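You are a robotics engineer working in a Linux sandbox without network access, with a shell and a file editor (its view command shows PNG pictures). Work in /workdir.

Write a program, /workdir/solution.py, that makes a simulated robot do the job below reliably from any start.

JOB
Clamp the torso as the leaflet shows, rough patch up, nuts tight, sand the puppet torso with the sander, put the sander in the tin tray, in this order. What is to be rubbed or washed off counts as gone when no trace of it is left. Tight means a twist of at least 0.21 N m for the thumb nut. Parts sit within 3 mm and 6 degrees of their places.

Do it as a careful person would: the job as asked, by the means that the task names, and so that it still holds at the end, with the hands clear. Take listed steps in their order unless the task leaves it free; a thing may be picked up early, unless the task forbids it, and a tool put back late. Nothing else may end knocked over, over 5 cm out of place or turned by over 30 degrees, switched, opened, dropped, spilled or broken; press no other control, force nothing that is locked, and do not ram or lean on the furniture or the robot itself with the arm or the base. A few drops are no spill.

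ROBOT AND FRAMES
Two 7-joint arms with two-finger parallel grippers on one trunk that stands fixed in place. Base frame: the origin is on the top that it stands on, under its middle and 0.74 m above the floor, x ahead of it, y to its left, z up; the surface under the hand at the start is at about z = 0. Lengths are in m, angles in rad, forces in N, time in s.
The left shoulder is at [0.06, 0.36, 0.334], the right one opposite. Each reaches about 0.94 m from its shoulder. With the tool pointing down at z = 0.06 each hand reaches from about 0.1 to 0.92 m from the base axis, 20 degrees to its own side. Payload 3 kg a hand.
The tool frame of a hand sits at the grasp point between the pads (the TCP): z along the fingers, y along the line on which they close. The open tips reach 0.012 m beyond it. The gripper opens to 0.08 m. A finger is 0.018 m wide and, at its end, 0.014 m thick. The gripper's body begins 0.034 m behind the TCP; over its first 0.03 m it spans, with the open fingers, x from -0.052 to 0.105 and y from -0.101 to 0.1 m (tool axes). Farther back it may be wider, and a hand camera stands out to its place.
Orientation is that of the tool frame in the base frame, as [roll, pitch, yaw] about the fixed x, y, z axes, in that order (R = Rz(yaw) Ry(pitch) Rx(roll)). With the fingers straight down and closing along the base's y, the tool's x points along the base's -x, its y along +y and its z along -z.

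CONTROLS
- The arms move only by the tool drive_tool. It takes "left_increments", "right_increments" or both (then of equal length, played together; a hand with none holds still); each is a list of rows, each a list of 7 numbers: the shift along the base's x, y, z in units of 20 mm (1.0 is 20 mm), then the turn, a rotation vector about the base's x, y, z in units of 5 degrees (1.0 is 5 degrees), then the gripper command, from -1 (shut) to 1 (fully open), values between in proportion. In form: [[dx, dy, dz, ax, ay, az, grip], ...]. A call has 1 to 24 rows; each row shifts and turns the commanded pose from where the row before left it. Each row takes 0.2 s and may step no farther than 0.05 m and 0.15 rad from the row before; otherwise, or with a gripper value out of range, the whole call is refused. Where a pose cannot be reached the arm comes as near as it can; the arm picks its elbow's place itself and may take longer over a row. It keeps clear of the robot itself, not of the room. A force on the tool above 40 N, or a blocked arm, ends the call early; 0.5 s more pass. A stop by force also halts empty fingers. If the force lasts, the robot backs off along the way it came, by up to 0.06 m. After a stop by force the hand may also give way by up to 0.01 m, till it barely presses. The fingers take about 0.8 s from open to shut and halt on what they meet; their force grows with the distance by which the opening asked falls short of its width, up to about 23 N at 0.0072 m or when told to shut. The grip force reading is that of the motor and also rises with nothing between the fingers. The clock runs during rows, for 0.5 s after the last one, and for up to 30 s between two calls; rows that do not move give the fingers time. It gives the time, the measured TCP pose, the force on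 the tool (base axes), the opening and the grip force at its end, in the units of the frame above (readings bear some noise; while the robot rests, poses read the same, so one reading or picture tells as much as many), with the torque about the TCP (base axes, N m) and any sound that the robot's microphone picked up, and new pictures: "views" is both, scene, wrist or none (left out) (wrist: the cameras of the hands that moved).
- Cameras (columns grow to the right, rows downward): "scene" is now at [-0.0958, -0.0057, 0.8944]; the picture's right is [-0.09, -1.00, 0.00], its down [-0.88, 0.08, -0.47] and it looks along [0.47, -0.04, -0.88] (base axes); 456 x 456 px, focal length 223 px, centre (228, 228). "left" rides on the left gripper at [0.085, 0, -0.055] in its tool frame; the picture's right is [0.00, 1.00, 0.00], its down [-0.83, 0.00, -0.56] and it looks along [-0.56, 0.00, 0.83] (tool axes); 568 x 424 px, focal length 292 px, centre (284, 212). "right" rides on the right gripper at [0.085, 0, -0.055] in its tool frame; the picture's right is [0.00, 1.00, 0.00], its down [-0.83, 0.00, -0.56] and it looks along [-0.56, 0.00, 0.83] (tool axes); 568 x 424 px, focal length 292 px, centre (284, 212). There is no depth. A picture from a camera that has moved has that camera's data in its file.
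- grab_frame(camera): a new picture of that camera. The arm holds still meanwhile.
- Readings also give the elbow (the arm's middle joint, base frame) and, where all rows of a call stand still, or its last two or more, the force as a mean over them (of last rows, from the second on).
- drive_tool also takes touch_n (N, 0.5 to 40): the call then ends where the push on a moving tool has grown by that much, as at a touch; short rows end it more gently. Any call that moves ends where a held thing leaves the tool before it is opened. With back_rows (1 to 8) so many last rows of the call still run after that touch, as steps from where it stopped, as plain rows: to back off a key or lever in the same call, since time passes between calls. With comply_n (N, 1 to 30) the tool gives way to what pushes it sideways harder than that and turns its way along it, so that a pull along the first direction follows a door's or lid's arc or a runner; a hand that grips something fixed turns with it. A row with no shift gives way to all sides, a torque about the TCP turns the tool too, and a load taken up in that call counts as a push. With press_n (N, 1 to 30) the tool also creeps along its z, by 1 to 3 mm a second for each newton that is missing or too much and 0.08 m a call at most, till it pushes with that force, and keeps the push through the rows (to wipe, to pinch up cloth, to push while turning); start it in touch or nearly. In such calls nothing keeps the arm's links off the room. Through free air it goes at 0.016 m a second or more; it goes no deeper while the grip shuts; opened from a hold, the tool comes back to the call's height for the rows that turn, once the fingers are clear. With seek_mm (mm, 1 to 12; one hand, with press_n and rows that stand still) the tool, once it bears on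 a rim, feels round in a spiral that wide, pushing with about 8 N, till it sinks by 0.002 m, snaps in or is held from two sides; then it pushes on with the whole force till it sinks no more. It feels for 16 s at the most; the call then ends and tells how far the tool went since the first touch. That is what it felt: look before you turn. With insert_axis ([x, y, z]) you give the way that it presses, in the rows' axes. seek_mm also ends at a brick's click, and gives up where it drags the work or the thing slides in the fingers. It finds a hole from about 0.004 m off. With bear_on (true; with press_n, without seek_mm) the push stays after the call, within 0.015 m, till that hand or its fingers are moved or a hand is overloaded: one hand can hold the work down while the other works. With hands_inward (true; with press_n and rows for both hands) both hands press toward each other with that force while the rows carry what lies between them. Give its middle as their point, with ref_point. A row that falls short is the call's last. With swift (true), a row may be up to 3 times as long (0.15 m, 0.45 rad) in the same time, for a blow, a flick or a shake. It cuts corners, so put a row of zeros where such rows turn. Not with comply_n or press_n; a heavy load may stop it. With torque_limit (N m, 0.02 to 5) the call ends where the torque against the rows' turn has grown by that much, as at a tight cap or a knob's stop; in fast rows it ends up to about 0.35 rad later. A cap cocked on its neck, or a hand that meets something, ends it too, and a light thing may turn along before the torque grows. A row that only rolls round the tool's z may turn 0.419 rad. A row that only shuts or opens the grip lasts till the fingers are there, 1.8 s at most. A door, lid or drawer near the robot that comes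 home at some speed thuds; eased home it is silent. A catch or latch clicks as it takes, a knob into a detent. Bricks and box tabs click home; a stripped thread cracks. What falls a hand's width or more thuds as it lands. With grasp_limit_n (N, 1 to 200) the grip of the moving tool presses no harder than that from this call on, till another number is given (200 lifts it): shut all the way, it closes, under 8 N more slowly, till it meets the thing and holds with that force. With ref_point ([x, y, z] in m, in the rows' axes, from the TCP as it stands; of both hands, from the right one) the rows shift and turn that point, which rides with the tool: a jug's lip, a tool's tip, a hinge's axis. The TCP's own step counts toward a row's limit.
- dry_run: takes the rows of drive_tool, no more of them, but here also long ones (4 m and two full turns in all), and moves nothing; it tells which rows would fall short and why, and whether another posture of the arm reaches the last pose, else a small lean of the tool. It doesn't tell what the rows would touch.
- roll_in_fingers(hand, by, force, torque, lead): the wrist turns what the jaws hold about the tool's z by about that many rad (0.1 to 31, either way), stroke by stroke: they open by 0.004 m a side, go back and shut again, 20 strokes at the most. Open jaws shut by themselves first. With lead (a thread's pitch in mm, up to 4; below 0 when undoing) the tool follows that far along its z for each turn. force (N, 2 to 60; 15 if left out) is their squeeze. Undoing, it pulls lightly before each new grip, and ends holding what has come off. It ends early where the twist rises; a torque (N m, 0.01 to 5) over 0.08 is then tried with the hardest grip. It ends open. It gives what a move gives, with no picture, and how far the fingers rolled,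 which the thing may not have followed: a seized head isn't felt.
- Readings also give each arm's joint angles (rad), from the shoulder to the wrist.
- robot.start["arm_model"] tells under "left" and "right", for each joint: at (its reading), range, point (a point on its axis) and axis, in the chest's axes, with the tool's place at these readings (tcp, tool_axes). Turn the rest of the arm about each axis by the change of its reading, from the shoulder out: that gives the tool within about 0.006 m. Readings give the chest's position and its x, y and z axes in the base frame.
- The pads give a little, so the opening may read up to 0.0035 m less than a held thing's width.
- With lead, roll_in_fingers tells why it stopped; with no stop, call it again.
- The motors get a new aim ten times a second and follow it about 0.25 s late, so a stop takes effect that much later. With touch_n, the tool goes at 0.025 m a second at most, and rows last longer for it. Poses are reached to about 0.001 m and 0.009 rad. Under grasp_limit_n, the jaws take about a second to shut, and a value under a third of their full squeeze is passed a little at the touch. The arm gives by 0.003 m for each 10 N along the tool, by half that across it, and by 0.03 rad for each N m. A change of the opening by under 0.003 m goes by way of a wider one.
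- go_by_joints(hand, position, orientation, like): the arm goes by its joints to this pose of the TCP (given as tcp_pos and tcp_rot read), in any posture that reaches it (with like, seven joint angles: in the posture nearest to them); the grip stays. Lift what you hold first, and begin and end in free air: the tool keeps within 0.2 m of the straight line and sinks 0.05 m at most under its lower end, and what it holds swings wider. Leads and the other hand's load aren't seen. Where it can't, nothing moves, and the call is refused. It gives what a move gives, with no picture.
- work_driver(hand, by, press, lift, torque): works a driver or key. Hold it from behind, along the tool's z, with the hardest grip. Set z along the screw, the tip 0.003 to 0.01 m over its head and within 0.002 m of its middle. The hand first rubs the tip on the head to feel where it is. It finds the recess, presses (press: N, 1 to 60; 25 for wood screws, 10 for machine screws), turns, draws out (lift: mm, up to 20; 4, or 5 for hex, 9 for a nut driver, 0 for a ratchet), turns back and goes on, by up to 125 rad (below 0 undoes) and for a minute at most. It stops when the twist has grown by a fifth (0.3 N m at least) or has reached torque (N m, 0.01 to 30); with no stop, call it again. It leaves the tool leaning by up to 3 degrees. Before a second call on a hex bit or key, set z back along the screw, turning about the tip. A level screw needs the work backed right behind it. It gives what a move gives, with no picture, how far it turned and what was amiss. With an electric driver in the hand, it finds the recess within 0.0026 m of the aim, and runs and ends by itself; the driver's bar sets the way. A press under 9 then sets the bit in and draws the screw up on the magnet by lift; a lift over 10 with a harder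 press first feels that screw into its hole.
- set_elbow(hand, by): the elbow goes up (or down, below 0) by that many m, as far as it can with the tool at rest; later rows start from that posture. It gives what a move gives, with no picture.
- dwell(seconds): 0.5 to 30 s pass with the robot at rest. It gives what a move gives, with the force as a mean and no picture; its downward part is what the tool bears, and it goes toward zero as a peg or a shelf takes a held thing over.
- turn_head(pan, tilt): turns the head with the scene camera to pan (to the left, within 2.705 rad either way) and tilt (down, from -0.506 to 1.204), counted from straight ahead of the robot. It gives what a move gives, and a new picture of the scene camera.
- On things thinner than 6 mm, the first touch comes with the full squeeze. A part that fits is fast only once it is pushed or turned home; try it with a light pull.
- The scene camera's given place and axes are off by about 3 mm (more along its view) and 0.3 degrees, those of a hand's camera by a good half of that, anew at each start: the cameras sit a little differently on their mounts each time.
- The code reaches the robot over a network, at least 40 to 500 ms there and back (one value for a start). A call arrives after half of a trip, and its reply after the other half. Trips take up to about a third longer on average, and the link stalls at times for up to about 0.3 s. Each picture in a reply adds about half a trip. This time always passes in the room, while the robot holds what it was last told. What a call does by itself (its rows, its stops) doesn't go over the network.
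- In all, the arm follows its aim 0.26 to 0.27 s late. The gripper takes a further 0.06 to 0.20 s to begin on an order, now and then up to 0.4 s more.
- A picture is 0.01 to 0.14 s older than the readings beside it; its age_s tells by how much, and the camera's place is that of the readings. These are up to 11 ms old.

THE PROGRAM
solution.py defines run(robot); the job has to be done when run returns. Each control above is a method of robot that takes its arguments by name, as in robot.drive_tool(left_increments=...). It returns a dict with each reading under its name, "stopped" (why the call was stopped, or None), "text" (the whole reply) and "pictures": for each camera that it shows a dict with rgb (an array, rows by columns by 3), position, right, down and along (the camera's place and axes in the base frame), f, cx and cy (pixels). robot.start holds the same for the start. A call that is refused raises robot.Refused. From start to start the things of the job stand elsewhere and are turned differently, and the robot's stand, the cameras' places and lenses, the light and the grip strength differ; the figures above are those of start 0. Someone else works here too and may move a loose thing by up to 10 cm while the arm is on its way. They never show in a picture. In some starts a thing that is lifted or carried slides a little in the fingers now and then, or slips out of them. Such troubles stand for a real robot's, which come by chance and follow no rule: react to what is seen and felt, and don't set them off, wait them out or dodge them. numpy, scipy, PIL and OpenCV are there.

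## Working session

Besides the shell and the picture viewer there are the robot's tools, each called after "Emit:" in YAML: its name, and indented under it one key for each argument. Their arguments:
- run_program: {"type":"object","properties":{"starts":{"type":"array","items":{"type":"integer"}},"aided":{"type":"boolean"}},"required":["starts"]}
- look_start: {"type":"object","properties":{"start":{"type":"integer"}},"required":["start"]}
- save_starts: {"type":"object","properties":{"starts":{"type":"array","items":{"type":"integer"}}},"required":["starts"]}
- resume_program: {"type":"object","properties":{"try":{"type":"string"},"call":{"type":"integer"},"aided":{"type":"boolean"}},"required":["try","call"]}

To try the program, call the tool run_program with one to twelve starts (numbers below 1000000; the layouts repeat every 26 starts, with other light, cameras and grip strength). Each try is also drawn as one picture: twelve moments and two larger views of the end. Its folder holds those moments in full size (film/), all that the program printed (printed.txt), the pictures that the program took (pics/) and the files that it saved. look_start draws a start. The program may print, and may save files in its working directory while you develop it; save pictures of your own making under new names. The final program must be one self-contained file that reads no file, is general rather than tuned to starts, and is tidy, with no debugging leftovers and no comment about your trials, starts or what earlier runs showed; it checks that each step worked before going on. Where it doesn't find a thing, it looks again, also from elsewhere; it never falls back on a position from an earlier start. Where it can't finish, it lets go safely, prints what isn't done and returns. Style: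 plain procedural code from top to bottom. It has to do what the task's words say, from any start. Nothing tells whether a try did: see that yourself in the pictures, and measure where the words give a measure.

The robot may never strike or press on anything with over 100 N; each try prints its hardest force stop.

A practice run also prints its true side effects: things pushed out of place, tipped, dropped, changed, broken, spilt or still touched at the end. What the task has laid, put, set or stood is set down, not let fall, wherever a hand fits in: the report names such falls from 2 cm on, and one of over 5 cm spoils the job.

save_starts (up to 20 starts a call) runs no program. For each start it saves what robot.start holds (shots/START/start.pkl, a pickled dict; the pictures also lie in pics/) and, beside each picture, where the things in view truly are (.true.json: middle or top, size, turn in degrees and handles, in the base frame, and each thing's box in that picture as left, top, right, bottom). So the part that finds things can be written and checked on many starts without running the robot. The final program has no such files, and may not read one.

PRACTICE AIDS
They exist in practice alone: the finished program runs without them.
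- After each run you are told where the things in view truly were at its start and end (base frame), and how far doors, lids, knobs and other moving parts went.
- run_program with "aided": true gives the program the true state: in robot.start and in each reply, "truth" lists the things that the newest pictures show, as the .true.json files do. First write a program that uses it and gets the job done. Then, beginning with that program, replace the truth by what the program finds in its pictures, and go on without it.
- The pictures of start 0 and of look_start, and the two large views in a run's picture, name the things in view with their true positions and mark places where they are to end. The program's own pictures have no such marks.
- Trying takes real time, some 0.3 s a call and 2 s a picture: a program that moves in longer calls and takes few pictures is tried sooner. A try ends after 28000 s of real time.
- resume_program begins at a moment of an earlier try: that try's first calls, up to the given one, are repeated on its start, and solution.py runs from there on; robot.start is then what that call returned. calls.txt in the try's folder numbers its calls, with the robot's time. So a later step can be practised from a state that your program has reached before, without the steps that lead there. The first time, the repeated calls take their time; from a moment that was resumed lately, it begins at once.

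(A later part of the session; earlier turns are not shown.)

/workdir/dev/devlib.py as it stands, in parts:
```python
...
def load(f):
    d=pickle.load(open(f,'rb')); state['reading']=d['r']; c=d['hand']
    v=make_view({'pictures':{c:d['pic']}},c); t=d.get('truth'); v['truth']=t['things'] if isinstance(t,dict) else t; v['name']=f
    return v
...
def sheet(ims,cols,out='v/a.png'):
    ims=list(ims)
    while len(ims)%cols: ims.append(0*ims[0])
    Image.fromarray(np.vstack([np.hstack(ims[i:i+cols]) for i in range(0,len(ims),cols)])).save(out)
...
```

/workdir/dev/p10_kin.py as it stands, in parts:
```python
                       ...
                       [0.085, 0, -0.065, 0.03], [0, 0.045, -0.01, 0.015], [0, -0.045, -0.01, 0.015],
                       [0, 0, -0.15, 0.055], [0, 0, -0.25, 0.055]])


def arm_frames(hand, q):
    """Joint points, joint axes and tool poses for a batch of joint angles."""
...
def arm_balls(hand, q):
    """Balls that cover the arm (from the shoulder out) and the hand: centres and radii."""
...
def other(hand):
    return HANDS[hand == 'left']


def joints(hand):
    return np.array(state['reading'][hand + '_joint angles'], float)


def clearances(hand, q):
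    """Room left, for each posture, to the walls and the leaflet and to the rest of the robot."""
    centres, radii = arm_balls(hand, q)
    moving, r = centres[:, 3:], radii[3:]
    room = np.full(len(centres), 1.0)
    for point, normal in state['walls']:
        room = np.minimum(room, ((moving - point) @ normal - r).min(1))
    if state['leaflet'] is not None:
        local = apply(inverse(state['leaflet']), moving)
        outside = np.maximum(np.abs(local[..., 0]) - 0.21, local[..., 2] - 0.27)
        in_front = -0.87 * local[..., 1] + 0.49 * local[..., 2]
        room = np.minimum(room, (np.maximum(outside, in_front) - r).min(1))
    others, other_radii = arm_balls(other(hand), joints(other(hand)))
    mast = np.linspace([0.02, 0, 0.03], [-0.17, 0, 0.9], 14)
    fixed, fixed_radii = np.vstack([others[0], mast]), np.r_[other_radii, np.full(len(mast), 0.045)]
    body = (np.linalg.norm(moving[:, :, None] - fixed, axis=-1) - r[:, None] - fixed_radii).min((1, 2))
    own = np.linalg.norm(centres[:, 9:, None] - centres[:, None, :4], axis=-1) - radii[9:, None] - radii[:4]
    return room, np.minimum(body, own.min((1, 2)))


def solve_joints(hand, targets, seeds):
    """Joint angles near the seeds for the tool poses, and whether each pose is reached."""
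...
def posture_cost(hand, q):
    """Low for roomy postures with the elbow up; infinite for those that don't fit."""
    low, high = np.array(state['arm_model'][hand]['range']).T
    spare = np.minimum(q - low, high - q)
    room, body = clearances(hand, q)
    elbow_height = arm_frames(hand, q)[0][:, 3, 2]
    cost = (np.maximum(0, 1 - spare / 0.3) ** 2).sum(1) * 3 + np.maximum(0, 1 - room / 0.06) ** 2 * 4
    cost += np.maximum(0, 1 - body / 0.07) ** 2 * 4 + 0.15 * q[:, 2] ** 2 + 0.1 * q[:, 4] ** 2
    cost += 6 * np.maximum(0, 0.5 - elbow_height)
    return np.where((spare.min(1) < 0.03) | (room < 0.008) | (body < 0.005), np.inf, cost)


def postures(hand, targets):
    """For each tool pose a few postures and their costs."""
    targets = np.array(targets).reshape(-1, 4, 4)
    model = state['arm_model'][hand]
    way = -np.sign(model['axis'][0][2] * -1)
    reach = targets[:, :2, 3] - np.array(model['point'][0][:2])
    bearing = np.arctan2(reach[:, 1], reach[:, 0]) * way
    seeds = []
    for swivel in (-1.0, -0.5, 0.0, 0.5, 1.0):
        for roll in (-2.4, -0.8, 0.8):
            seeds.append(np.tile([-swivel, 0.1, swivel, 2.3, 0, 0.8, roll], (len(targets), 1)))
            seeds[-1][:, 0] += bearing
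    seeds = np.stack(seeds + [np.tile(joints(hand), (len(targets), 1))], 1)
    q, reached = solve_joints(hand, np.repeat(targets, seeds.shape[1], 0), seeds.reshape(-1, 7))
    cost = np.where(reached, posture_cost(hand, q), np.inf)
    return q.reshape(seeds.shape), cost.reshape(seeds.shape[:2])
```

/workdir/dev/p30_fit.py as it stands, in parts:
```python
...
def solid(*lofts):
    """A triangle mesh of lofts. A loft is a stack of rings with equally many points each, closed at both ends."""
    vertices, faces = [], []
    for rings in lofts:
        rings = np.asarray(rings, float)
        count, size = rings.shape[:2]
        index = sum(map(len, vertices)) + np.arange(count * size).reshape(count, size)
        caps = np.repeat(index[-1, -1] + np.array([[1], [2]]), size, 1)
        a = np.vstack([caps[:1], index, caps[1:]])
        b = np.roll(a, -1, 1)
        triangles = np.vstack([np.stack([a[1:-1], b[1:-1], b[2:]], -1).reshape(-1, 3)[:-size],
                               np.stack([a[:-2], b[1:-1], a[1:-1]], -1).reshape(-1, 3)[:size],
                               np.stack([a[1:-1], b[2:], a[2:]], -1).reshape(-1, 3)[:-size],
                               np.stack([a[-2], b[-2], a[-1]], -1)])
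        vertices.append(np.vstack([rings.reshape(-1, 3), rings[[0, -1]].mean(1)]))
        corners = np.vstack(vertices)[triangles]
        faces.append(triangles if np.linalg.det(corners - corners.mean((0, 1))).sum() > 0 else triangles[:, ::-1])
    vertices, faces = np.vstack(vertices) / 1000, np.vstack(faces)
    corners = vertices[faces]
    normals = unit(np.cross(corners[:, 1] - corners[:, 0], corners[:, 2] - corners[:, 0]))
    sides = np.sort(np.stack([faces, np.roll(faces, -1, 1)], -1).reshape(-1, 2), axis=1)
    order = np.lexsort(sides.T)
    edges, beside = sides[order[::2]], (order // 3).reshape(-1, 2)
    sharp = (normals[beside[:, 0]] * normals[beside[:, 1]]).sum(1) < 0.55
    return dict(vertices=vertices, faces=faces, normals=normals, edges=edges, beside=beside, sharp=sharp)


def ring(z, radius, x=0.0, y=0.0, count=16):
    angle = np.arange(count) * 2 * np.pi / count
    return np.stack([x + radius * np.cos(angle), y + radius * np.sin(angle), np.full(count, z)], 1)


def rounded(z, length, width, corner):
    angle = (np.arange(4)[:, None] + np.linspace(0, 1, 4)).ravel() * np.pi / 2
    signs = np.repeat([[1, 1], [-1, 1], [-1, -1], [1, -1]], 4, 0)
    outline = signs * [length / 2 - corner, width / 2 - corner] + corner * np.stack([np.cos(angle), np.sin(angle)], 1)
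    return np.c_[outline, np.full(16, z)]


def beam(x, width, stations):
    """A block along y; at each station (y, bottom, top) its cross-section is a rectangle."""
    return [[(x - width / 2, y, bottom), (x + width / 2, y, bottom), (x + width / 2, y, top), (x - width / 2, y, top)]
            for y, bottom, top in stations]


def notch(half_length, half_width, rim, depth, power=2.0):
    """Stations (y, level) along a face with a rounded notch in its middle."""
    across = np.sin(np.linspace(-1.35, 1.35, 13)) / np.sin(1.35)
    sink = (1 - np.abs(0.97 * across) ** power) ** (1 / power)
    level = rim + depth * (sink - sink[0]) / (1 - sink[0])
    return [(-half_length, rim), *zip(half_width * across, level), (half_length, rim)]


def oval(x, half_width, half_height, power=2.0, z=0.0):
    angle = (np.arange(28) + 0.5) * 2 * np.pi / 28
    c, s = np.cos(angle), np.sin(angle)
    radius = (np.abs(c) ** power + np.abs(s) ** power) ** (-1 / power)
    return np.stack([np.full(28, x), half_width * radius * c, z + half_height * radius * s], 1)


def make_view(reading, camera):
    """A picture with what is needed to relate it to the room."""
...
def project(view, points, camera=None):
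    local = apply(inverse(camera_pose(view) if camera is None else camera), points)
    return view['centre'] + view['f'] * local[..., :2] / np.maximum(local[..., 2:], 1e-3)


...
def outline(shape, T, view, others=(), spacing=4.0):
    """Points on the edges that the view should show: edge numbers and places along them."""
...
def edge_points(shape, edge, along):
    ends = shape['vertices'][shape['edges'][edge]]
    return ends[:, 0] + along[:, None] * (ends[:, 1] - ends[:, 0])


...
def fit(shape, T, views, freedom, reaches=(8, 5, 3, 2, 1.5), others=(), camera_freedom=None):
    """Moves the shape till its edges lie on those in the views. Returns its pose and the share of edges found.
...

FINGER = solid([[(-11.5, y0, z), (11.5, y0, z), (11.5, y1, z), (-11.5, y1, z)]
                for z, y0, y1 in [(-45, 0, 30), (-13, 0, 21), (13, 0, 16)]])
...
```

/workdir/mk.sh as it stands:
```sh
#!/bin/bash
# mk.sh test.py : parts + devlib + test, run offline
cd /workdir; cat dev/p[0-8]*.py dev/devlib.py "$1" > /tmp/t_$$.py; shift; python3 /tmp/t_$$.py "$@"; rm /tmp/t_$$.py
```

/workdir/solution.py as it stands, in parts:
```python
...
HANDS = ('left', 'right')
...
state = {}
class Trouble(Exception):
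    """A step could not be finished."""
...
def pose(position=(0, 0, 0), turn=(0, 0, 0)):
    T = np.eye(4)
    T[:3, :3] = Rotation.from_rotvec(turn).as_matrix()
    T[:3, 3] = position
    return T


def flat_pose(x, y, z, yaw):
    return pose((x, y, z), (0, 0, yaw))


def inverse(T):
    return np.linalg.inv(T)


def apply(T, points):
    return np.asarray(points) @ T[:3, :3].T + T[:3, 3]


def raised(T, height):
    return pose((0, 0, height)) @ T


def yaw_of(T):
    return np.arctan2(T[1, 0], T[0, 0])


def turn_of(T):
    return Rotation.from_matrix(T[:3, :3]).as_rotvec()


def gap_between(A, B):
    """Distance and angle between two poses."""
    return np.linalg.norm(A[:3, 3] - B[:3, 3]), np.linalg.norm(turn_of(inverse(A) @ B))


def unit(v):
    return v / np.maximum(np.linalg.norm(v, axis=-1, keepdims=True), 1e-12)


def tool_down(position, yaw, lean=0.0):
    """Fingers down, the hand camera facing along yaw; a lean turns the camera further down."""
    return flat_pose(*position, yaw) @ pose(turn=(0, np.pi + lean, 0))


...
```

```bash
cd /workdir && cp -r dev dev_old
python3 - <<'E'
s=open('dev/p10_kin.py').read()
s=s.replace('''    mast = np.linspace([0.02, 0, 0.03], [-0.17, 0, 0.9], 14)
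    fixed, fixed_radii = np.vstack([others[0], mast]), np.r_[other_radii, np.full(len(mast), 0.045)]
''','''    fixed, fixed_radii = np.vstack([others[0], MAST_BALLS[:, :3]]), np.r_[other_radii, MAST_BALLS[:, 3]]
''')
s=s.replace('''[0, 0, -0.15, 0.055], [0, 0, -0.25, 0.055]])
''','''[0, 0, -0.15, 0.055], [0, 0, -0.25, 0.055]])
MAST_BALLS = np.vstack([[0, 0, 0.025, 0.055], [0.045, 0, 0.085, 0.035],
                        np.linspace([0, 0, 0.1, 0.03], [-0.13, 0, 0.9, 0.05], 16)])
''')
s=s.replace('''np.maximum(0, 1 - room / 0.06) ** 2 * 4
    cost += np.maximum(0, 1 - body / 0.07) ** 2 * 4''','''np.maximum(0, 1 - room / 0.07) ** 2 * 6
    cost += np.maximum(0, 1 - body / 0.08) ** 2 * 6''')
s=s[:s.index('def postures(')]+'''def postures(hand, routes):
    """For each route, a list of tool poses, some postures in which to begin it and their costs."""
    routes = np.array(routes)
    model = state['arm_model'][hand]
    reach = routes[:, 0, :2, 3] - np.array(model['point'][0][:2])
    seeds = np.array([[-swivel, 0.1, swivel, 2.3, 0, 0.8, roll]
                      for swivel in (-1.0, -0.5, 0.0, 0.5, 1.0) for roll in (-2.4, -0.8, 0.8)] + [joints(hand)])
    seeds = np.tile(seeds, (len(routes), 1, 1))
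    seeds[:, :-1, 0] += np.arctan2(reach[:, 1:], reach[:, :1]) * np.sign(model['axis'][0][2])
    q, cost, path = seeds.reshape(-1, 7), 0, []
    for targets in routes.transpose(1, 0, 2, 3):
        q, reached = solve_joints(hand, np.repeat(targets, seeds.shape[1], 0), q)
        cost = np.maximum(cost, np.where(reached, posture_cost(hand, q), np.inf))
        path.append(q)
    cost[np.abs(np.diff(path, axis=0)).max((0, 2), initial=0) > 1.0] = np.inf
    return path[0].reshape(seeds.shape), cost.reshape(seeds.shape[:2])
'''
open('dev/p10_kin.py','w').write(s)

s=open('dev/p30_fit.py').read()
s=s.replace('''    return dict(vertices=vertices, faces=faces, normals=normals, edges=edges, beside=beside, sharp=sharp)''',
'''    boxes = np.array([[np.min(rings, (0, 1)), np.max(rings, (0, 1))] for rings in lofts]) / 1000
    return dict(vertices=vertices, faces=faces, normals=normals, edges=edges, beside=beside, sharp=sharp, boxes=boxes)''')
s=s[:s.index('FINGER = solid')].rstrip()+'\n'
open('dev/p30_fit.py','w').write(s)
E
cat > dev/p20_move.py <<'E'


# ---------------------------------------------------------------- moving

SAFE_HEIGHT = 0.115
STILL = (np.zeros(3), np.zeros(3))
HAND_CORNERS = np.array([[0, 0.055, 0.012], [0, -0.055, 0.012], [0.105, 0, -0.045], [-0.052, 0, -0.04],
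                         [0, 0.1, -0.034], [0, -0.1, -0.034]])
CAMERA_IN_TOOL = np.array([[0, -0.828, -0.561, 0.085], [1, 0, 0, 0], [0, -0.561, 0.828, -0.055], [0, 0, 0, 1]])


def keep(reading):
    state['reading'] = reading
    return reading


def tool_pose(hand):
    T = pose(state['reading'][hand + '_tcp_pos'])
    T[:3, :3] = Rotation.from_euler('xyz', state['reading'][hand + '_tcp_rot']).as_matrix()
    return T


def finger_gap(hand):
    return state['reading'][hand + '_finger_gap']


def force_on(hand):
    return np.array(state['reading'][hand + '_force'])


def drive(robot, hand, steps, **options):
    """Plays steps of (shift, turn) in m and rad with the hand's present grip. Returns why it stopped early, or None."""
    rows = [[*(np.asarray(shift) / 0.02), *(np.degrees(turn) / 5), state['opening'][hand] / 0.04 - 1] for shift, turn in steps]
    stopped = keep(robot.drive_tool(**{hand + '_increments': np.array(rows).tolist()}, **options))['stopped']
    for shift, turn in steps:
        aim = state['aim'][hand]
        state['aim'][hand] = pose(aim[:3, 3] + shift, turn) @ pose(turn=turn_of(aim))
    if stopped or options.keys() & {'press_n', 'comply_n'}:
        state['aim'][hand] = tool_pose(hand)
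    return stopped


def slide(robot, hand, target, step=0.02, **options):
    """Moves the tool in a straight line. Returns why it stopped early, or None."""
    start = state['aim'][hand]
    shift, turn = target[:3, 3] - start[:3, 3], turn_of(target @ inverse(start))
    count = int(max(1, np.ceil(np.linalg.norm(shift) / step), np.ceil(np.linalg.norm(turn) / 0.12)))
    for first in range(0, count, 24):
        stopped = drive(robot, hand, [(shift / count, turn / count)] * min(24, count - first), **options)
        if stopped:
            return stopped
    return None


def set_grip(robot, hand, opening):
    state['opening'][hand] = min(opening, 0.08)
    drive(robot, hand, [STILL] * 4)


def go(robot, hand, target, q=None):
    """One move by the joints, which also is the most exact way to make a small correction."""
    like = joints(hand) if q is None else q
    try:
        reading = keep(robot.go_by_joints(hand=hand, position=target[:3, 3].tolist(), like=like.tolist(),
                                          orientation=Rotation.from_matrix(target[:3, :3]).as_euler('xyz').tolist()))
    except robot.Refused:
        return False
    state['aim'][hand] = tool_pose(hand) if reading['stopped'] else target
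    return not reading['stopped']


def way_is_free(hand, start, end):
    """Whether the straight way in joint space stays clear of everything and near the tool's straight line."""
    q = np.linspace(start, end, 5 + int(np.abs(end - start).max() / 0.08))
    tool = arm_frames(hand, q)[2]
    room, body = clearances(hand, q)
    points = np.einsum('nij,kj->nki', tool[:, :3, :3], np.vstack([HAND_CORNERS, load_points(hand)])) + tool[:, None, :3, 3]
    lowest = points[:, :, 2].min(1)
    tcp = tool[:, :3, 3]
    astray = np.linalg.norm(tcp[:, None] - np.linspace(tcp[0], tcp[-1], 20), axis=-1).min(1).max()
    return (room.min() >= min(0.04, room[0], room[-1]) - 0.003 and body.min() >= min(0.04, body[0], body[-1]) - 0.003
            and lowest.min() >= min(SAFE_HEIGHT, lowest[0], lowest[-1]) - 0.006
            and astray < 0.18 and tcp[:, 2].min() > min(tcp[0, 2], tcp[-1, 2]) - 0.04)


def plan_way(hand, end):
    """Postures to pass on the way to the posture end, or None."""
    start = joints(hand)
    if way_is_free(hand, start, end):
        return [end]
    low, high = np.array(state['arm_model'][hand]['range']).T
    random = state['random']
    ends = arm_frames(hand, np.array([start, end]))[2]
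    lifted = [solve_joints(hand, np.array([raised(T, h) for h in (0.04, 0.1, 0.2)]), np.tile(q, (3, 1)))[0]
              for T, q in zip(ends, (start, end))]
    between = start + (end - start) * random.uniform(-0.1, 1.1, (250, 7)) + random.normal(0, 0.25, (250, 7))
    between[:, [1, 3]] -= random.uniform(0, 0.4, (250, 2))
    nodes = np.clip(np.vstack(lifted + [between]), low + 0.1, high - 0.1)
    tools = arm_frames(hand, nodes)[2]
    fits = (np.minimum(*clearances(hand, nodes)) > 0.04) & (tools[:, 2, 2] < 0.2) & (tools[:, 2, 3] > SAFE_HEIGHT + 0.06)
    nodes = np.vstack([start, nodes[fits], end])
    lengths = np.linalg.norm((nodes[:, None] - nodes) * [2, 2, 1.5, 1.5, 0.7, 0.7, 0.4], axis=-1) + 0.5
    checked = set()
    for _ in range(600):
        before = shortest_path(lengths, method='D', indices=0, return_predecessors=True)[1]
        path = [len(nodes) - 1]
        while before[path[0]] >= 0:
            path.insert(0, before[path[0]])
        if path[0] != 0:
            return None
        for a, b in zip(path, path[1:]):
            if (a, b) not in checked and not way_is_free(hand, nodes[a], nodes[b]):
                lengths[a, b] = lengths[b, a] = np.inf
                break
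            checked.add((a, b))
        else:
            return list(nodes[path[1:]])
    return None


def travel(robot, hand, target, end):
    """Takes the tool through free air to the target, in the posture end. Returns whether it got there."""
    for _ in range(2):
        way = plan_way(hand, end)
        if way and all(go(robot, hand, arm_frames(hand, via)[2][0], via) for via in way[:-1]) and go(robot, hand, target, end):
            return True
    return False


def begin_route(robot, hand, routes, penalties=0.0):
    """Travels to the start of the best route that the arm can follow. Returns its number, or None."""
    q, cost = postures(hand, routes)
    cost = cost + np.reshape(penalties, (-1, 1)) + 0.15 * np.abs(q - joints(hand)).sum(2)
    for _ in range(6):
        number, posture = np.unravel_index(cost.argmin(), cost.shape)
        if not np.isfinite(cost.min()):
            break
        if travel(robot, hand, routes[number][0], q[number, posture]):
            return number
        cost[np.abs(q - q[number, posture]).max(2) < 0.3] = np.inf
    return None


def park(robot, hand):
    """Folds the arm up high, turned as far outward as the walls allow."""
    q = np.tile([0, -0.3, 0, 1.35, 0, 2.09, 0], (15, 1))
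    q[:, 0] = np.linspace(-0.6, 1.3, 15)
    spare = np.minimum(*clearances(hand, q))
    roomy = np.flatnonzero(spare > min(0.06, spare.max() - 0.01))
    for end in q[roomy[:3]]:
        if np.abs(end - joints(hand)).max() < 0.2 or travel(robot, hand, arm_frames(hand, end)[2][0], end):
            return
    raise Trouble(f'the {hand} arm found no way to its resting place')


def viewing_pose(point, distance, yaw, lean):
    """The tool pose at which its camera has the point ahead, a little clear of the fingers."""
    T = tool_down((0, 0, 0), yaw, lean)
    return pose(point - apply(T @ CAMERA_IN_TOOL, distance * unit(np.array([0, -0.12, 1])))) @ T
E
cat > dev/p40_shapes.py <<'E'


# ---------------------------------------------------------------- the things of the job (shapes in mm)

def star(z, radius, lobes=0.0):
    angle = np.arange(36) * np.pi / 18
    reach = radius + lobes * np.cos(6 * angle)
    return np.stack([reach * np.cos(angle), reach * np.sin(angle), np.full(36, z)], 1)


def holes(z):
    return [[ring(z, 4.3, 0, y), ring(z + 0.05, 4.3, 0, y)] for y in (-42, 42)]


FINGER = solid([[(-11.5, y0, z), (11.5, y0, z), (11.5, y1, z), (-11.5, y1, z)]
                for z, y0, y1 in [(-45, 0, 30), (-13, 0, 21), (13, 0, 16)]])
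PALM = solid(beam(0, 50, [(-100, -80, -34), (100, -80, -34)]))
TORSO_STATIONS = [(-78, 29), (-76.5, 30), (-70, 30), (-65.3, 25), (-34, 25), (-30, 27.6), (-14, 29), (3, 37.4), (8.5, 39),
                  (38.5, 39), (47.5, 33), (52.5, 18)]
SHAPES = dict(
    jig=solid(beam(0, 220, [(-72, 0, 18), (72, 0, 18)]),
              beam(71.3, 20, [(y, 18, z) for y, z in notch(30, 11.7, 51.5, -11.5)]),
              *[[ring(18, 3.8, -45, y), ring(90.7, 3.8, -45, y), ring(92, 3.2, -45, y)] for y in (-42, 42)],
              *[[ring(18, 4, x, y, 10), ring(19.3, 4, x, y, 10)] for x in (-96, 96) for y in (-60, 60)]),
    cradle=solid(beam(0, 26, [(y, 0, z) for y, z in notch(58, 25.6, 34, -15.3, 5.3)]), *holes(34)),
    bar=solid(beam(0, 26, [(y, z, 26) for y, z in notch(58, 26.7, 0, 14.8, 3.9)]), *holes(26)),
    torso=solid([oval(x, half, 0.6 * half, 3) for x, half in TORSO_STATIONS], [oval(52, 11, 11), oval(78, 11, 11)]),
    nut=solid([star(0, 8), star(4, 8), star(4.1, 13.6, 1.55), star(5.5, 15.1, 1.55), star(14.5, 15.1, 1.55),
               star(16, 13.6, 1.55), star(17, 8)], [ring(17, 4.1), ring(17.05, 4.1)]),
    sander=solid([rounded(0, 42, 70, 3), rounded(29, 42, 70, 3), rounded(32, 38, 66, 3)]),
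    tray=solid([rounded(0, 121, 106, 10), rounded(18, 125, 110, 12)]))


def shape_of(name):
    return SHAPES[name.split()[-1]]


def load_points(hand):
    """Points of what the hand holds, in the tool's frame."""
    if hand not in state['held']:
        return np.zeros((0, 3))
    name, in_hand = state['held'][hand]
    return apply(in_hand, shape_of(name)['vertices'][::7])
E
cat > dev/exlib.py <<'E'
import pickle, time
np.set_printoptions(precision=4,suppress=True,linewidth=170)
def things(r):
    t=r.get('truth') or []
    return t['things'] if isinstance(t,dict) else t
TRUE={'cradle':'waist cradle','bar':'clamp bar','torso':'puppet torso','nut':'thumb nut','sander':'sander','tray':'tin tray'}
def true_poses(truth,name):
    out=[]
    for t in truth:
        if t['name']==TRUE[name.split()[-1]]:
            z=t['centre'][2] if name=='torso' else t['foot_top_z'][0]
            out.append(flat_pose(t['centre'][0],t['centre'][1],z,np.radians(t['yaw']+(30 if 'nut' in name else 0))))
    return out
def show(T): return f'{T[:3,3]*1000} rot {np.degrees(turn_of(T))}'
def rd(hand):
    r=state['reading']; return f"t={r['time_s']} z={r[hand+'_tcp_pos'][2]} F={r[hand+'_force']} T={r[hand+'_ft_torque']} gap={r[hand+'_finger_gap']} stop={r['stopped']}"
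count=[0]
def look(robot,camera):
    keep(robot.dwell(seconds=0.5))
    r=robot.grab_frame(camera=camera); v=make_view(r,camera); v['truth']=things(r); count[0]+=1
    pickle.dump({'pic': r['pictures'][camera], 'truth': r.get('truth'), 'r': {k: v for k, v in state['reading'].items() if k not in ('pictures','text','truth')}, 'hand':camera,'state':{k:state[k] for k in ('things','held','camera_error')}}, open(f'v{count[0]:03d}.pkl', 'wb'))
    return v
def setup(robot):
    state.update(arm_model=robot.start['arm_model'],reading=robot.start,walls=[],leaflet=None,opening={h:0.08 for h in HANDS},held={},things={},
                 camera_error={c:np.eye(4) for c in ('left','right','scene')},random=np.random.default_rng(0))
    state['aim']={h:tool_pose(h) for h in HANDS}
def setup0(robot):
    setup(robot)
    F=flat_pose(0.623,-0.128,0,np.radians(-98))@pose((0,-0.0965,0))
    state['leaflet']=F
    state['walls']=[(apply(F,(0,0.195,0)),-F[:3,1]),(apply(F,(0.52,0,0)),-F[:3,0])]
    state['things']['jig']=flat_pose(0.3485,-0.0544,0,np.radians(-99.4))
E
cat > dev/ex9.py <<'E'
FLAT=(0.01,0.01,0,0,0,0.1)
def calibrate(robot,hand):
    J=state['things']['jig']; views=[]
    for dy,lean in ((-1.0,0.15),(0,0.3),(1.0,0.15)):
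        print(begin_route(robot,hand,[[viewing_pose(apply(J,(-0.01,0,0.03)),0.25,yaw_of(J)+np.pi/2+dy,lean)]]))
        views.append(look(robot,hand))
    J,s=fit(SHAPES['jig'],J,views,FLAT,camera_freedom=(0.002,)*3+(0.004,)*3)
    print('jig',show(J),s,'cam',show(state['camera_error'][hand])); state['things']['jig']=J
def run(robot):
    setup0(robot); hand='left'
    park(robot,'right')
    calibrate(robot,hand)
    C=flat_pose(0.262,0.109,0,np.radians(-71))
    Gs=[flat_pose(0,0,0,a)@tool_down((0,0.032,0.036),np.pi/2) for a in (0,np.pi)]
    k=begin_route(robot,hand,[[raised(C@G,0.11),C@G] for G in Gs]); G=Gs[k]
    set_grip(robot,hand,0.045)
    v=look(robot,hand); C,s=fit(SHAPES['cradle'],C,[v],FLAT); print('cradle',show(C),s)
    go(robot,hand,raised(C@G,0.025))
    v=look(robot,hand); C,s=fit(SHAPES['cradle'],C,[v],FLAT); print('cradle',show(C),s)
    print(slide(robot,hand,C@G,0.005,touch_n=6),show(inverse(tool_pose(hand))@C@G))
    set_grip(robot,hand,0); print(rd(hand))
    H=inverse(tool_pose(hand))@C; state['held'][hand]=('cradle',H)
    slide(robot,hand,raised(C@G,0.125)); print(rd(hand))
    J=state['things']['jig']
    goals=[flat_pose(-0.045,0,0.018,a) for a in (0,np.pi)]
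    k=begin_route(robot,hand,[[raised(J@g@inverse(H),0.105),J@g@inverse(H)] for g in goals]); goal=goals[k]
    go(robot,hand,raised(J@goal@inverse(H),0.079))
    for i in range(4):
        v=look(robot,hand)
        P,s=fit(SHAPES['cradle'],v['tool']@H,[v],(0.003,0.003,0.003,0.05,0.05,0.05))
        J,s2=fit(SHAPES['jig'],J,[v],FLAT,(4,3,2,1.5),others=[(SHAPES['cradle'],P)])
        print('slip',show(inverse(v['tool']@H)@P),s,'jig',show(J),s2)
        H=inverse(v['tool'])@P
        err=raised(J@goal,0.078)@inverse(P); print(' off',show(inverse(raised(J@goal,0.078))@P))
        d,a=gap_between(raised(J@goal,0.078),P)
        if d<0.0004 and a<0.005: break
        go(robot,hand,err@state['aim'][hand])
    A=state['aim'][hand]; M=tool_pose(hand)
    print(slide(robot,hand,raised(A,-0.010),0.001,touch_n=3),rd(hand),show(inverse(M)@tool_pose(hand)))
    print(slide(robot,hand,raised(A,-0.070),0.004,touch_n=6),rd(hand),show(inverse(M)@tool_pose(hand)))
    print(slide(robot,hand,raised(A,-0.080),0.001,touch_n=3),rd(hand),show(inverse(M)@tool_pose(hand)))
    look(robot,hand)
    set_grip(robot,hand,0.045); print(state['reading']['text'])
    slide(robot,hand,raised(A,0.02))
    look(robot,hand)
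    print(state['camera_error'][hand].tolist())
E
cat dev/p[0-4]*.py dev/exlib.py dev/ex9.py > solution.py
```

```text
(no output)
```

Emit:
run_program:
  starts: [0]
  aided: true

```text
start 0: the program ran to its end; ended at 49 s after 40 calls; force stops 0; side effects: none; picture: runs/015_start0/film.png
truly, at the start (base frame, m): waist cradle middle [0.262, 0.109, 0.017], turned -71.0 degrees; puppet torso middle [0.419, 0.271, 0.031], turned -96.0 degrees; clamp bar middle [0.151, -0.12, 0.013], turned 132.0 degrees; thumb nut middle [0.195, 0.037, 0.009], turned -43.0 degrees; thumb nut middle [0.197, -0.289, 0.009], turned 11.0 degrees; sander middle [0.24, -0.214, 0.016], turned 145.0 degrees; jig tray top [0.386, -0.406, 0.004], turned -67.0 degrees; leaflet middle [0.623, -0.128, 0.133], turned -98.0 degrees; tin tray middle [0.386, -0.406, 0.009], turned -67.0 degrees; torso rest middle [0.419, 0.272, 0.014], turned -96.0 degrees
truly, at the end (base frame, m): waist cradle middle [0.357, -0.01, 0.035], turned -99.0 degrees; puppet torso middle [0.419, 0.271, 0.031], turned -96.0 degrees; clamp bar middle [0.151, -0.12, 0.013], turned 132.0 degrees; thumb nut middle [0.195, 0.037, 0.009], turned -43.0 degrees; thumb nut middle [0.197, -0.289, 0.009], turned 11.0 degrees; sander middle [0.24, -0.214, 0.016], turned 145.0 degrees; jig tray top [0.386, -0.406, 0.004], turned -67.0 degrees; leaflet middle [0.623, -0.128, 0.133], turned -98.0 degrees; torso rest middle [0.419, 0.272, 0.014], turned -96.0 degrees; tin tray middle [0.386, -0.406, 0.009], turned -67.0 degrees
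0.381  -0.2997  0.3222] rot [ 0.0284 -0.243   0.8841] 0.8083067 jig [348.2241 -54.4618   0.    ] rot [ -0.      -0.     -99.2458] 0.87271845
 off [-0.7464 -0.1592  1.5231] rot [ 0.0276 -0.4149  0.9711]
slip [ 0.124  -0.6109  0.0669] rot [-0.0184  0.0963 -0.0599] 0.80794704 jig [347.7923 -54.6035   0.    ] rot [ -0.      -0.     -99.2837] 0.87075174
 off [ 0.4435 -0.0856 -0.3124] rot [ 0.0174  0.4366 -0.3673]
slip [-0.2075  0.2867 -0.1066] rot [ 0.0234 -0.0631 -0.0091] 0.78846157 jig [348.05   -54.3977   0.    ] rot [ -0.      -0.     -99.2634] 0.87647796
 off [-0.1354 -0.0713  0.0498] rot [ 0.0907 -0.0961  0.118 ]
None t=38.1 z=0.1213 F=[1.0, 0.0, -0.5] T=[0.02, -0.05, 0.02] gap=0.0254 stop=None [ 0.923   0.4918 10.5956] rot [-0. -0.  0.]
None t=41.7 z=0.0618 F=[0.5, -0.3, 0.1] T=[-0.01, -0.02, 0.0] gap=0.0254 stop=None [ 0.8701  0.5428 70.0962] rot [-0. -0.  0.]
stopped in row 7 (left hand): the force on the tool changed by as much as was asked; the commanded pose now lies on the row's line, as far along as the tool got t=43.7 z=0.0579 F=[-0.4, 0.4, 0.0] T=[-0.03, -0.01, -0.01] gap=0.0254 stop=stopped in row 7 (left hand): the force on the tool changed by as much as was asked; the commanded pose now lies on the row's line, as far along as the tool got [-0.3519  0.4674 74.0002] rot [-0. -0.  0.]
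time_s: 46.5
left_tcp_pos: [0.3876, -0.0153, 0.0579]
left_tcp_rot: [-3.136, 0.003, 2.969]
left_force: [0.7, 0.2, -0.5]
left_mean force: [-0.05, 0.0, 0.15]
left_ft_torque: [-0.01, -0.01, 0.01]
left_finger_gap: 0.0446
left_gripper_force: 0.1
left_joint angles: [0.976, 0.393, -0.106, 2.389, 0.119, 0.356, 0.593]
left_elbow: [0.1758, 0.2016, 0.5955]
right_tcp_pos: [0.4189, -0.43, 0.7158]
right_tcp_rot: [-3.14, 0.005, 2.951]
right_force: [-0.2, 0.6, 0.6]
right_mean force: [0.02, -0.03, -0.21]
right_ft_torque: [0.03, 0.02, -0.02]
right_finger_gap: 0.0803
right_gripper_force: 0.1
right_joint angles: [-0.18, -0.302, -0.007, 1.354, -0.005, 2.086, 0.0]
right_elbow: [0.0459, -0.3562, 0.6609]
left joints allow a turn about the tool's z of: [5.061, -2.094]
chest position: [0.0001, 0.0, 0.334]
chest axes: [[1.0, 0.0, 0.0], [0.0, 1.0, 0.0], [0.0, 0.0, 1.0]]
head pan, tilt: [-0.087, 1.08]
[[0.9999971863026291, -0.000915731813328821, 0.0021883377415159748, -0.0013933410256354083], [0.000918805635646207, 0.9999985922249314, -0.001404045711276952, -0.0004606831391537386], [-0.0021870489315034764, 0.001406052417766828, 0.9999966199110724, -0.0005130878384787222], [0.0, 0.0, 0.0, 1.0]]
```

```bash
cd /workdir && head -14 runs/015_start0/printed.txt | cut -c1-220; cat > dev/ov.py <<'E'
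import sys
ims=[]
for f in sys.argv[3:]:
    d=pickle.load(open(f,'rb')); v=load(f); state.update(d['state'])
    im=np.ascontiguousarray(v['rgb'][::-1,::-1]); z=float(sys.argv[2]); im=cv2.resize(im,None,fx=z,fy=z,interpolation=cv2.INTER_CUBIC)
    items={n:(shape_of(n),T) for n,T in state['things'].items() if n.split()[-1] in SHAPES}
    for h,(n,H) in state['held'].items(): items[n]=(shape_of(n),tool_pose(h)@H)
    for n,(shape,T) in items.items():
        e,a=outline(shape,T,v,[o for k,o in items.items() if k!=n],spacing=6)
        for p in (np.array(v['rgb'].shape[1::-1])-0.5-project(v,apply(T,edge_points(shape,e,a))))*z-0.5: cv2.circle(im,tuple(int(round(x*8)) for x in p),6,(0,255,255),-1,cv2.LINE_AA,3)
    cv2.putText(im,f.split('/')[-1][:-4],(4,14),0,0.45,(255,0,0),1); ims.append(im)
sheet(ims,int(sys.argv[1]))
E
./mk.sh dev/ov.py 3 1.1 runs/015_start0/v00{4,5,8,9}.pkl runs/015_start0/v010.pkl runs/015_start0/v002.pkl; ls runs/015_start0
```

```text
0
0
0
jig [348.3715 -54.2486   0.    ] rot [ -0.      -0.     -99.3792] 0.8237947 cam [-1.3933 -0.4607 -0.5131] rot [0.0805 0.1253 0.0526]
cradle [260.5678 108.7764   0.    ] rot [  0.      0.    -71.468] 1.0
cradle [260.6128 108.9379   0.    ] rot [  0.      0.    -71.474] 0.9114391
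None [-0.2731 -0.6137  0.0028] rot [-0.2058  0.1147  0.0716]
t=25.7 z=0.0361 F=[-0.2, -0.6, 0.1] T=[-0.04, -0.01, 0.01] gap=0.0254 stop=None
t=27.7 z=0.161 F=[0.0, 0.0, -1.5] T=[0.01, 0.0, -0.04] gap=0.0254 stop=None
slip [-0.381  -0.2997  0.3222] rot [ 0.0284 -0.243   0.8841] 0.8083067 jig [348.2241 -54.4618   0.    ] rot [ -0.      -0.     -99.2458] 0.87271845
 off [-0.7464 -0.1592  1.5231] rot [ 0.0276 -0.4149  0.9711]
slip [ 0.124  -0.6109  0.0669] rot [-0.0184  0.0963 -0.0599] 0.80794704 jig [347.7923 -54.6035   0.    ] rot [ -0.      -0.     -99.2837] 0.87075174
 off [ 0.4435 -0.0856 -0.3124] rot [ 0.0174  0.4366 -0.3673]
slip [-0.2075  0.2867 -0.1066] rot [ 0.0234 -0.0631 -0.0091] 0.78846157 jig [348.05   -54.3977   0.    ] rot [ -0.      -0.     -99.2634] 0.87647796
calls.txt
film
film.png
pics
printed.txt
solution.py
v001.pkl
v002.pkl
v003.pkl
v004.pkl
v005.pkl
v006.pkl
v007.pkl
v008.pkl
v009.pkl
v010.pkl
```

View /workdir/v/a.png

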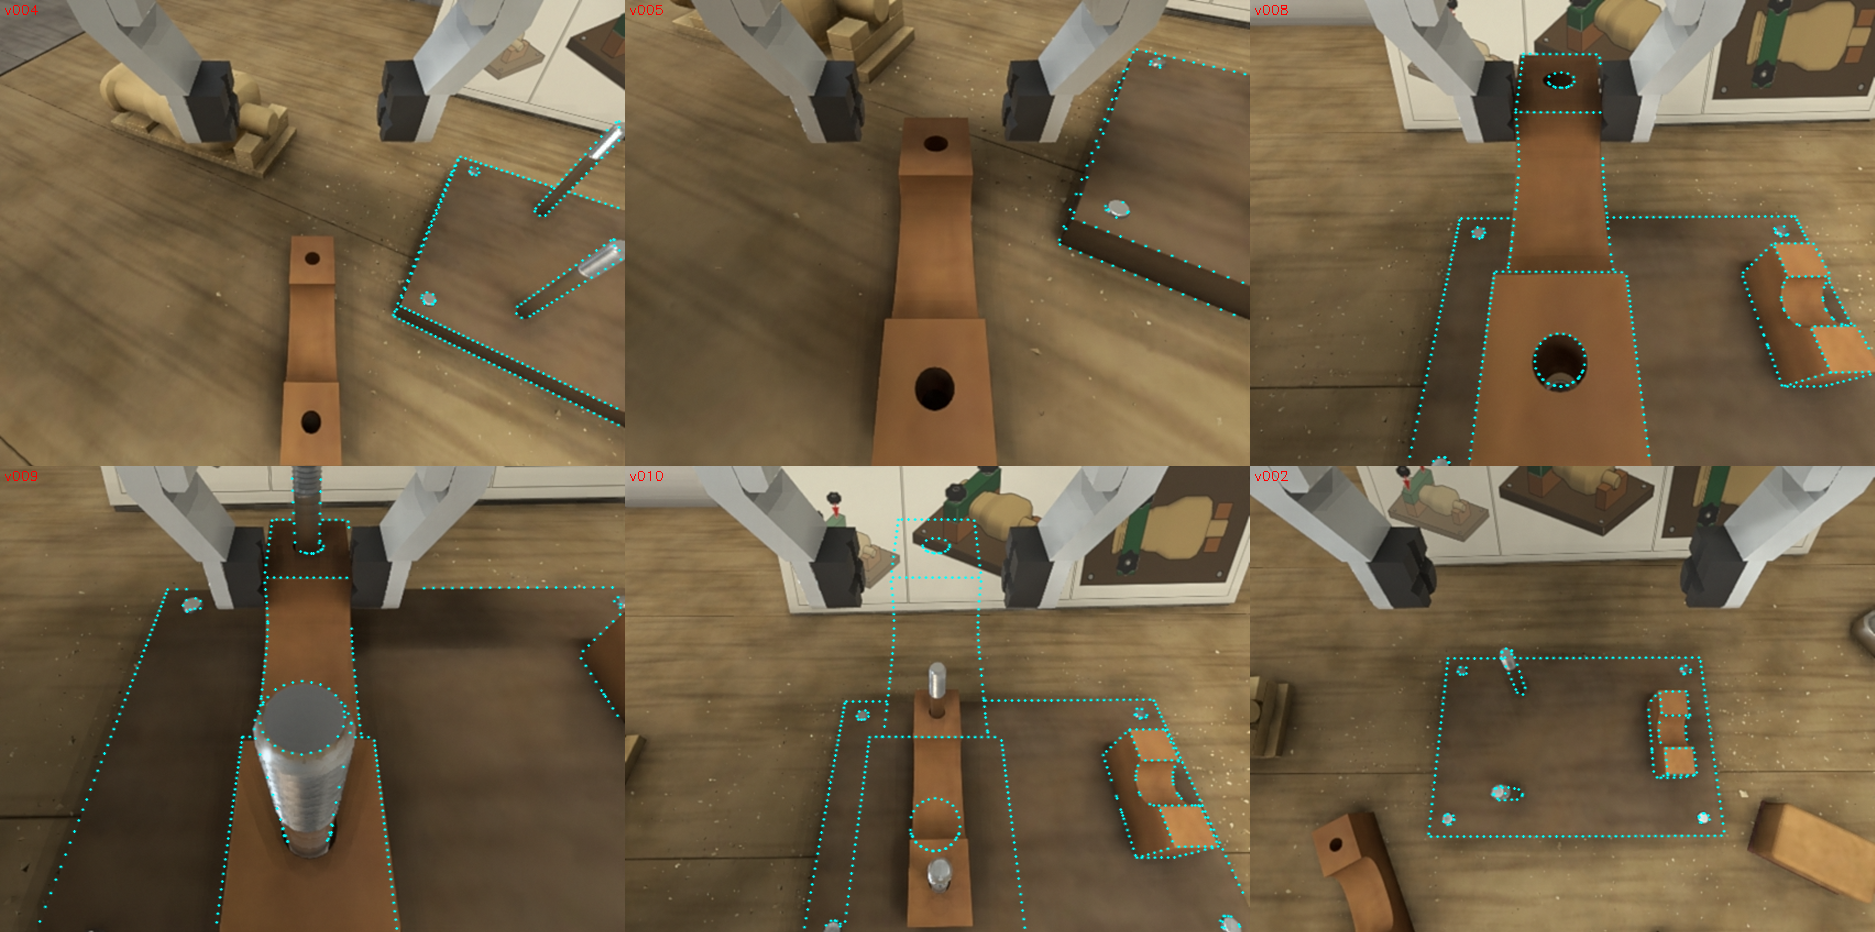

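```bash
cd /workdir && python3 - <<'E'
s=open('dev/p10_kin.py').read()
s=s.replace("arm_balls(other(hand), joints(other(hand)))","arm_balls(other(hand), state['resting'][other(hand)])")
open('dev/p10_kin.py','w').write(s)
s=open('dev/p20_move.py').read()
a=s.index('def park('); b=s.index('def viewing_pose')
s=s[:a]+'''def choose_resting_postures():
    """An arm rests folded up high, turned as far outward as the walls allow."""
    for hand in HANDS:
        q = np.tile(FOLDED, (15, 1))
        q[:, 0] = np.linspace(-0.6, 1.3, 15)
        spare = np.minimum(*clearances(hand, q))
        state['resting'][hand] = q[np.argmax(spare > min(0.06, spare.max() - 0.01))]


def park(robot, hand):
    end = state['resting'][hand]
    if np.abs(end - joints(hand)).max() > 0.2 and not travel(robot, hand, arm_frames(hand, end)[2][0], end):
        raise Trouble(f'the {hand} arm found no way to its resting place')


'''+s[b:]
s=s.replace('''    q, cost = postures(hand, routes)
    cost = cost + np''','''    park(robot, other(hand))
    q, cost = postures(hand, routes)
    cost = cost + np''')
s=s.replace("STILL = (","FOLDED = np.array([0, -0.3, 0, 1.35, 0, 2.09, 0])\nSTILL = (")
open('dev/p20_move.py','w').write(s)
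s=open('dev/exlib.py').read()
s=s.replace("random=np.random.default_rng(0))","random=np.random.default_rng(0),resting={h:FOLDED for h in HANDS})")
s+="    choose_resting_postures()\n"
open('dev/exlib.py','w').write(s)
E
cat > dev/exlib2.py <<'E'
FLAT=(0.01,0.01,0,0,0,0.1); FREE=(0.004,0.004,0.004,0.1,0.1,0.1)
def others_than(name):
    o=[(shape_of(n),T) for n,T in state['things'].items() if n!=name]
    return o+[(shape_of(n),tool_pose(h)@H) for h,(n,H) in state['held'].items() if n!=name]
def calibrate(robot,hand):
    J=state['things']['jig']; views=[]
    for dy,lean in ((-1.0,0.15),(0,0.3),(1.0,0.15)):
        begin_route(robot,hand,[[viewing_pose(apply(J,(-0.01,0,0.03)),0.25,yaw_of(J)+np.pi/2+dy,lean)]])
        views.append(look(robot,hand))
    J,s=fit(SHAPES['jig'],J,views,FLAT,camera_freedom=(0.002,)*3+(0.004,)*3,others=others_than('jig'))
    print('jig',show(J),s,'cam',show(state['camera_error'][hand])); state['things']['jig']=J
def pick(robot,hand,name,C,Gs,opening,freedom=FLAT):
    S=shape_of(name)
    k=begin_route(robot,hand,[[raised(C@G,0.115),C@G] for G in Gs]); G=Gs[k]
    set_grip(robot,hand,opening)
    v=look(robot,hand); C,s=fit(S,C,[v],freedom); print(name,show(C),s)
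    go(robot,hand,raised(C@G,0.04))
    v2=look(robot,hand); C,s=fit(S,C,[v,v2],freedom,(4,3,2,1.5)); print(name,show(C),s)
    print(slide(robot,hand,C@G,0.005,touch_n=6),show(inverse(tool_pose(hand))@C@G))
    set_grip(robot,hand,0); print(rd(hand))
    H=inverse(tool_pose(hand))@C; state['held'][hand]=(name,H)
    slide(robot,hand,raised(C@G,0.12)); print(rd(hand))
def line_up(robot,hand,goals,height,tol=0.0004):
    name,H=state['held'][hand]; J=state['things']['jig']; S=shape_of(name)
    k=begin_route(robot,hand,[[raised(J@g@inverse(H),0.145-g[2,3]),J@g@inverse(H)] for g in goals]); goal=goals[k]
    go(robot,hand,raised(J@goal@inverse(H),height+0.002))
    for i in range(4):
        v=look(robot,hand)
        P,s=fit(S,v['tool']@H,[v],(0.003,0.003,0.003,0.05,0.05,0.05))
        slip=inverse(v['tool']@H)@P
        H=inverse(v['tool'])@P; state['held'][hand]=(name,H)
        J,s2=fit(SHAPES['jig'],J,[v],FLAT,(4,3,2,1.5),others=others_than('jig')); state['things']['jig']=J
        print('slip',show(slip),round(s,2),'jig',show(J),round(s2,2))
        err=raised(J@goal,height)@inverse(P); print(' off',show(inverse(raised(J@goal,height))@P))
        d,a=gap_between(raised(J@goal,height),P)
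        if d<tol and a<tol*14: break
        go(robot,hand,err@state['aim'][hand])
    return goal
def release(robot,hand,opening,up):
    set_grip(robot,hand,opening); name,H=state['held'].pop(hand); state['things'][name]=tool_pose(hand)@H
    slide(robot,hand,raised(state['aim'][hand],up))
def setup1(robot):
    setup0(robot)
    state['camera_error']['left']=pose(np.array([-1.3933,-0.4607,-0.5131])/1000,np.radians([0.0805,0.1253,0.0526]))
    J=state['things']['jig']; state['things']['cradle']=J@flat_pose(-0.045,0,0.018,0)
E
cat > dev/ex10.py <<'E'
def run(robot):
    setup1(robot); hand='left'
    pick(robot,hand,'torso',flat_pose(0.419,0.271,0.031,np.radians(-96)),[tool_down((-0.02,0,0.007),a) for a in (0,np.pi)],0.075,FREE)
    line_up(robot,hand,[flat_pose(0.0047,0,0.052,0)],0.025,0.0008)
    A=state['aim'][hand]; M=tool_pose(hand)
    print(slide(robot,hand,raised(A,-0.02),0.003,touch_n=4),rd(hand),show(inverse(M)@tool_pose(hand)))
    print(slide(robot,hand,raised(A,-0.03),0.001,touch_n=3),rd(hand),show(inverse(M)@tool_pose(hand)))
    look(robot,hand)
    release(robot,hand,0.075,0.1)
    v=look(robot,hand); J=state['things']['jig']
    T,s=fit(SHAPES['torso'],state['things']['torso'],[v],FREE,others=others_than('torso')); print('torso in jig',show(inverse(J)@T),s); state['things']['torso']=T
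    hand='right'
    calibrate(robot,hand)
    pick(robot,hand,'bar',flat_pose(0.151,-0.12,0,np.radians(132)),[flat_pose(0,0,0,a)@tool_down((0,0.036,0.027),np.pi/2) for a in (0,np.pi)],0.045)
    line_up(robot,hand,[flat_pose(-0.045,0,0.052,a) for a in (0,np.pi)],0.044)
    A=state['aim'][hand]; M=tool_pose(hand)
    print(slide(robot,hand,raised(A,-0.010),0.001,touch_n=3),rd(hand),show(inverse(M)@tool_pose(hand)))
    print(slide(robot,hand,raised(A,-0.037),0.004,touch_n=6),rd(hand),show(inverse(M)@tool_pose(hand)))
    print(slide(robot,hand,raised(A,-0.047),0.001,touch_n=2),rd(hand),show(inverse(M)@tool_pose(hand)))
    release(robot,hand,0.045,0.1)
    v=look(robot,hand); J=state['things']['jig']
    T,s=fit(SHAPES['bar'],state['things']['bar'],[v],FREE,others=others_than('bar')); print('bar in jig',show(inverse(J)@T),s); state['things']['bar']=T
E
cat dev/p[0-4]*.py dev/exlib.py dev/exlib2.py dev/ex10.py > solution.py
```

```text
(no output)
```

Emit:
resume_program:
  try: "015_start0"
  call: 39
  aided: true

```text
start 0: the program crashed; ended at 103 s after 37 calls; force stops 0; side effects: none; picture: runs/016_start0/film.png
truly, at the start (base frame, m): waist cradle middle [0.262, 0.109, 0.017], turned -71.0 degrees; puppet torso middle [0.419, 0.271, 0.031], turned -96.0 degrees; clamp bar middle [0.151, -0.12, 0.013], turned 132.0 degrees; thumb nut middle [0.195, 0.037, 0.009], turned -43.0 degrees; thumb nut middle [0.197, -0.289, 0.009], turned 11.0 degrees; sander middle [0.24, -0.214, 0.016], turned 145.0 degrees; jig tray top [0.386, -0.406, 0.004], turned -67.0 degrees; leaflet middle [0.623, -0.128, 0.133], turned -98.0 degrees; tin tray middle [0.386, -0.406, 0.009], turned -67.0 degrees; torso rest middle [0.419, 0.272, 0.014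], turned -96.0 degrees
truly, at the end (base frame, m): waist cradle middle [0.357, -0.011, 0.035], turned -99.0 degrees; puppet torso middle [0.349, -0.06, 0.052], turned -99.0 degrees; clamp bar middle [0.151, -0.12, 0.013], turned 132.0 degrees; thumb nut middle [0.195, 0.037, 0.009], turned -43.0 degrees; thumb nut middle [0.197, -0.289, 0.009], turned 11.0 degrees; sander middle [0.24, -0.214, 0.016], turned 145.0 degrees; jig tray top [0.386, -0.406, 0.004], turned -67.0 degrees; leaflet middle [0.623, -0.128, 0.133], turned -98.0 degrees; torso rest middle [0.419, 0.272, 0.014], turned -96.0 degrees; tin tray middle [0.386, -0.406, 0.009], turned -67.0 degrees
torso [417.3636 271.3817  31.5975] rot [ -1.5209  -0.8587 -95.6437] 0.9595956
torso [417.4735 271.3742  31.7786] rot [ -1.694   -0.3911 -95.6797] 0.9197963
None [0.2896 1.2107 0.4194] rot [ 0.1427  0.1455 -0.0619]
t=60.8 z=0.0385 F=[0.3, 0.7, 0.5] T=[-0.01, -0.02, 0.01] gap=0.0592 stop=None
t=62.5 z=0.1555 F=[-0.6, 0.9, -1.9] T=[0.01, -0.03, 0.0] gap=0.0579 stop=None
slip [ 2.584  -0.1223 -0.9676] rot [ 0.2094  2.4687 -0.2824] 0.86 jig [348.3284 -54.9147   0.    ] rot [ -0.      -0.     -99.3413] 0.99
 off [ 2.039  -0.2105  1.2224] rot [ 0.3737  2.2093 -0.1686]
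slip [-0.2013 -0.1972  0.2188] rot [ 0.0029  0.0736 -0.0311] 0.9 jig [348.3454 -54.771    0.    ] rot [ -0.      -0.     -99.4202] 0.96
 off [-0.4042  0.3035  0.0802] rot [-0.1913  0.2187 -0.1367]
None t=77.6 z=0.0629 F=[0.7, -0.2, -1.0] T=[0.05, 0.02, 0.02] gap=0.0579 stop=None [-0.0488 -0.5725 21.2083] rot [-0.1146 -0.1146 -0.0014]
stopped in row 7 (left hand): the force on the tool changed by as much as was asked; the commanded pose now lies on the row's line, as far along as the tool got t=79.5 z=0.0592 F=[-0.9, 0.2, -0.3] T=[-0.02, -0.02, 0.0] gap=0.0579 stop=stopped in row 7 (left hand): the force on the tool changed by as much as was asked; the commanded pose now lies on the row's line, as far along as the tool got [ 0.2697 -0.2854 24.9266] rot [-0.0573 -0.     -0.    ]
torso in jig [ 5.3506  0.1475 52.3975] rot [-0.1263 -0.4453 -0.0507] 0.9459459
jig [349.5814 -54.9657   0.    ] rot [ -0.      -0.     -99.4778] 0.86005515 cam [ 0.4064 -0.0263  1.8975] rot [-0.0296  0.1274  0.013 ]
Traceback (most recent call last):
  File "solution.py", line 679, in run
    pick(robot,hand,'bar',flat_pose(0.151,-0.12,0,np.radians(132)),[flat_pose(0,0,0,a)@tool_down((0,0.036,0.027),np.pi/2) for a in (0,np.pi)],0.045)
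    ~~~~^^^^^^^^^^^^^^^^^^^^^^^^^^^^^^^^^^^^^^^^^^^^^^^^^^^^^^^^^^^^^^^^^^^^^^^^^^^^^^^^^^^^^^^^^^^^^^^^^^^^^^^^^^^^^^^^^^^^^^^^^^^^^^^^^^^^^^^^^^^^
  File "solution.py", line 634, in pick
    k=begin_route(robot,hand,[[raised(C@G,0.115),C@G] for G in Gs]); G=Gs[k]
                                                                       ~~^^^
TypeError: list indices must be integers or slices, not NoneType
```

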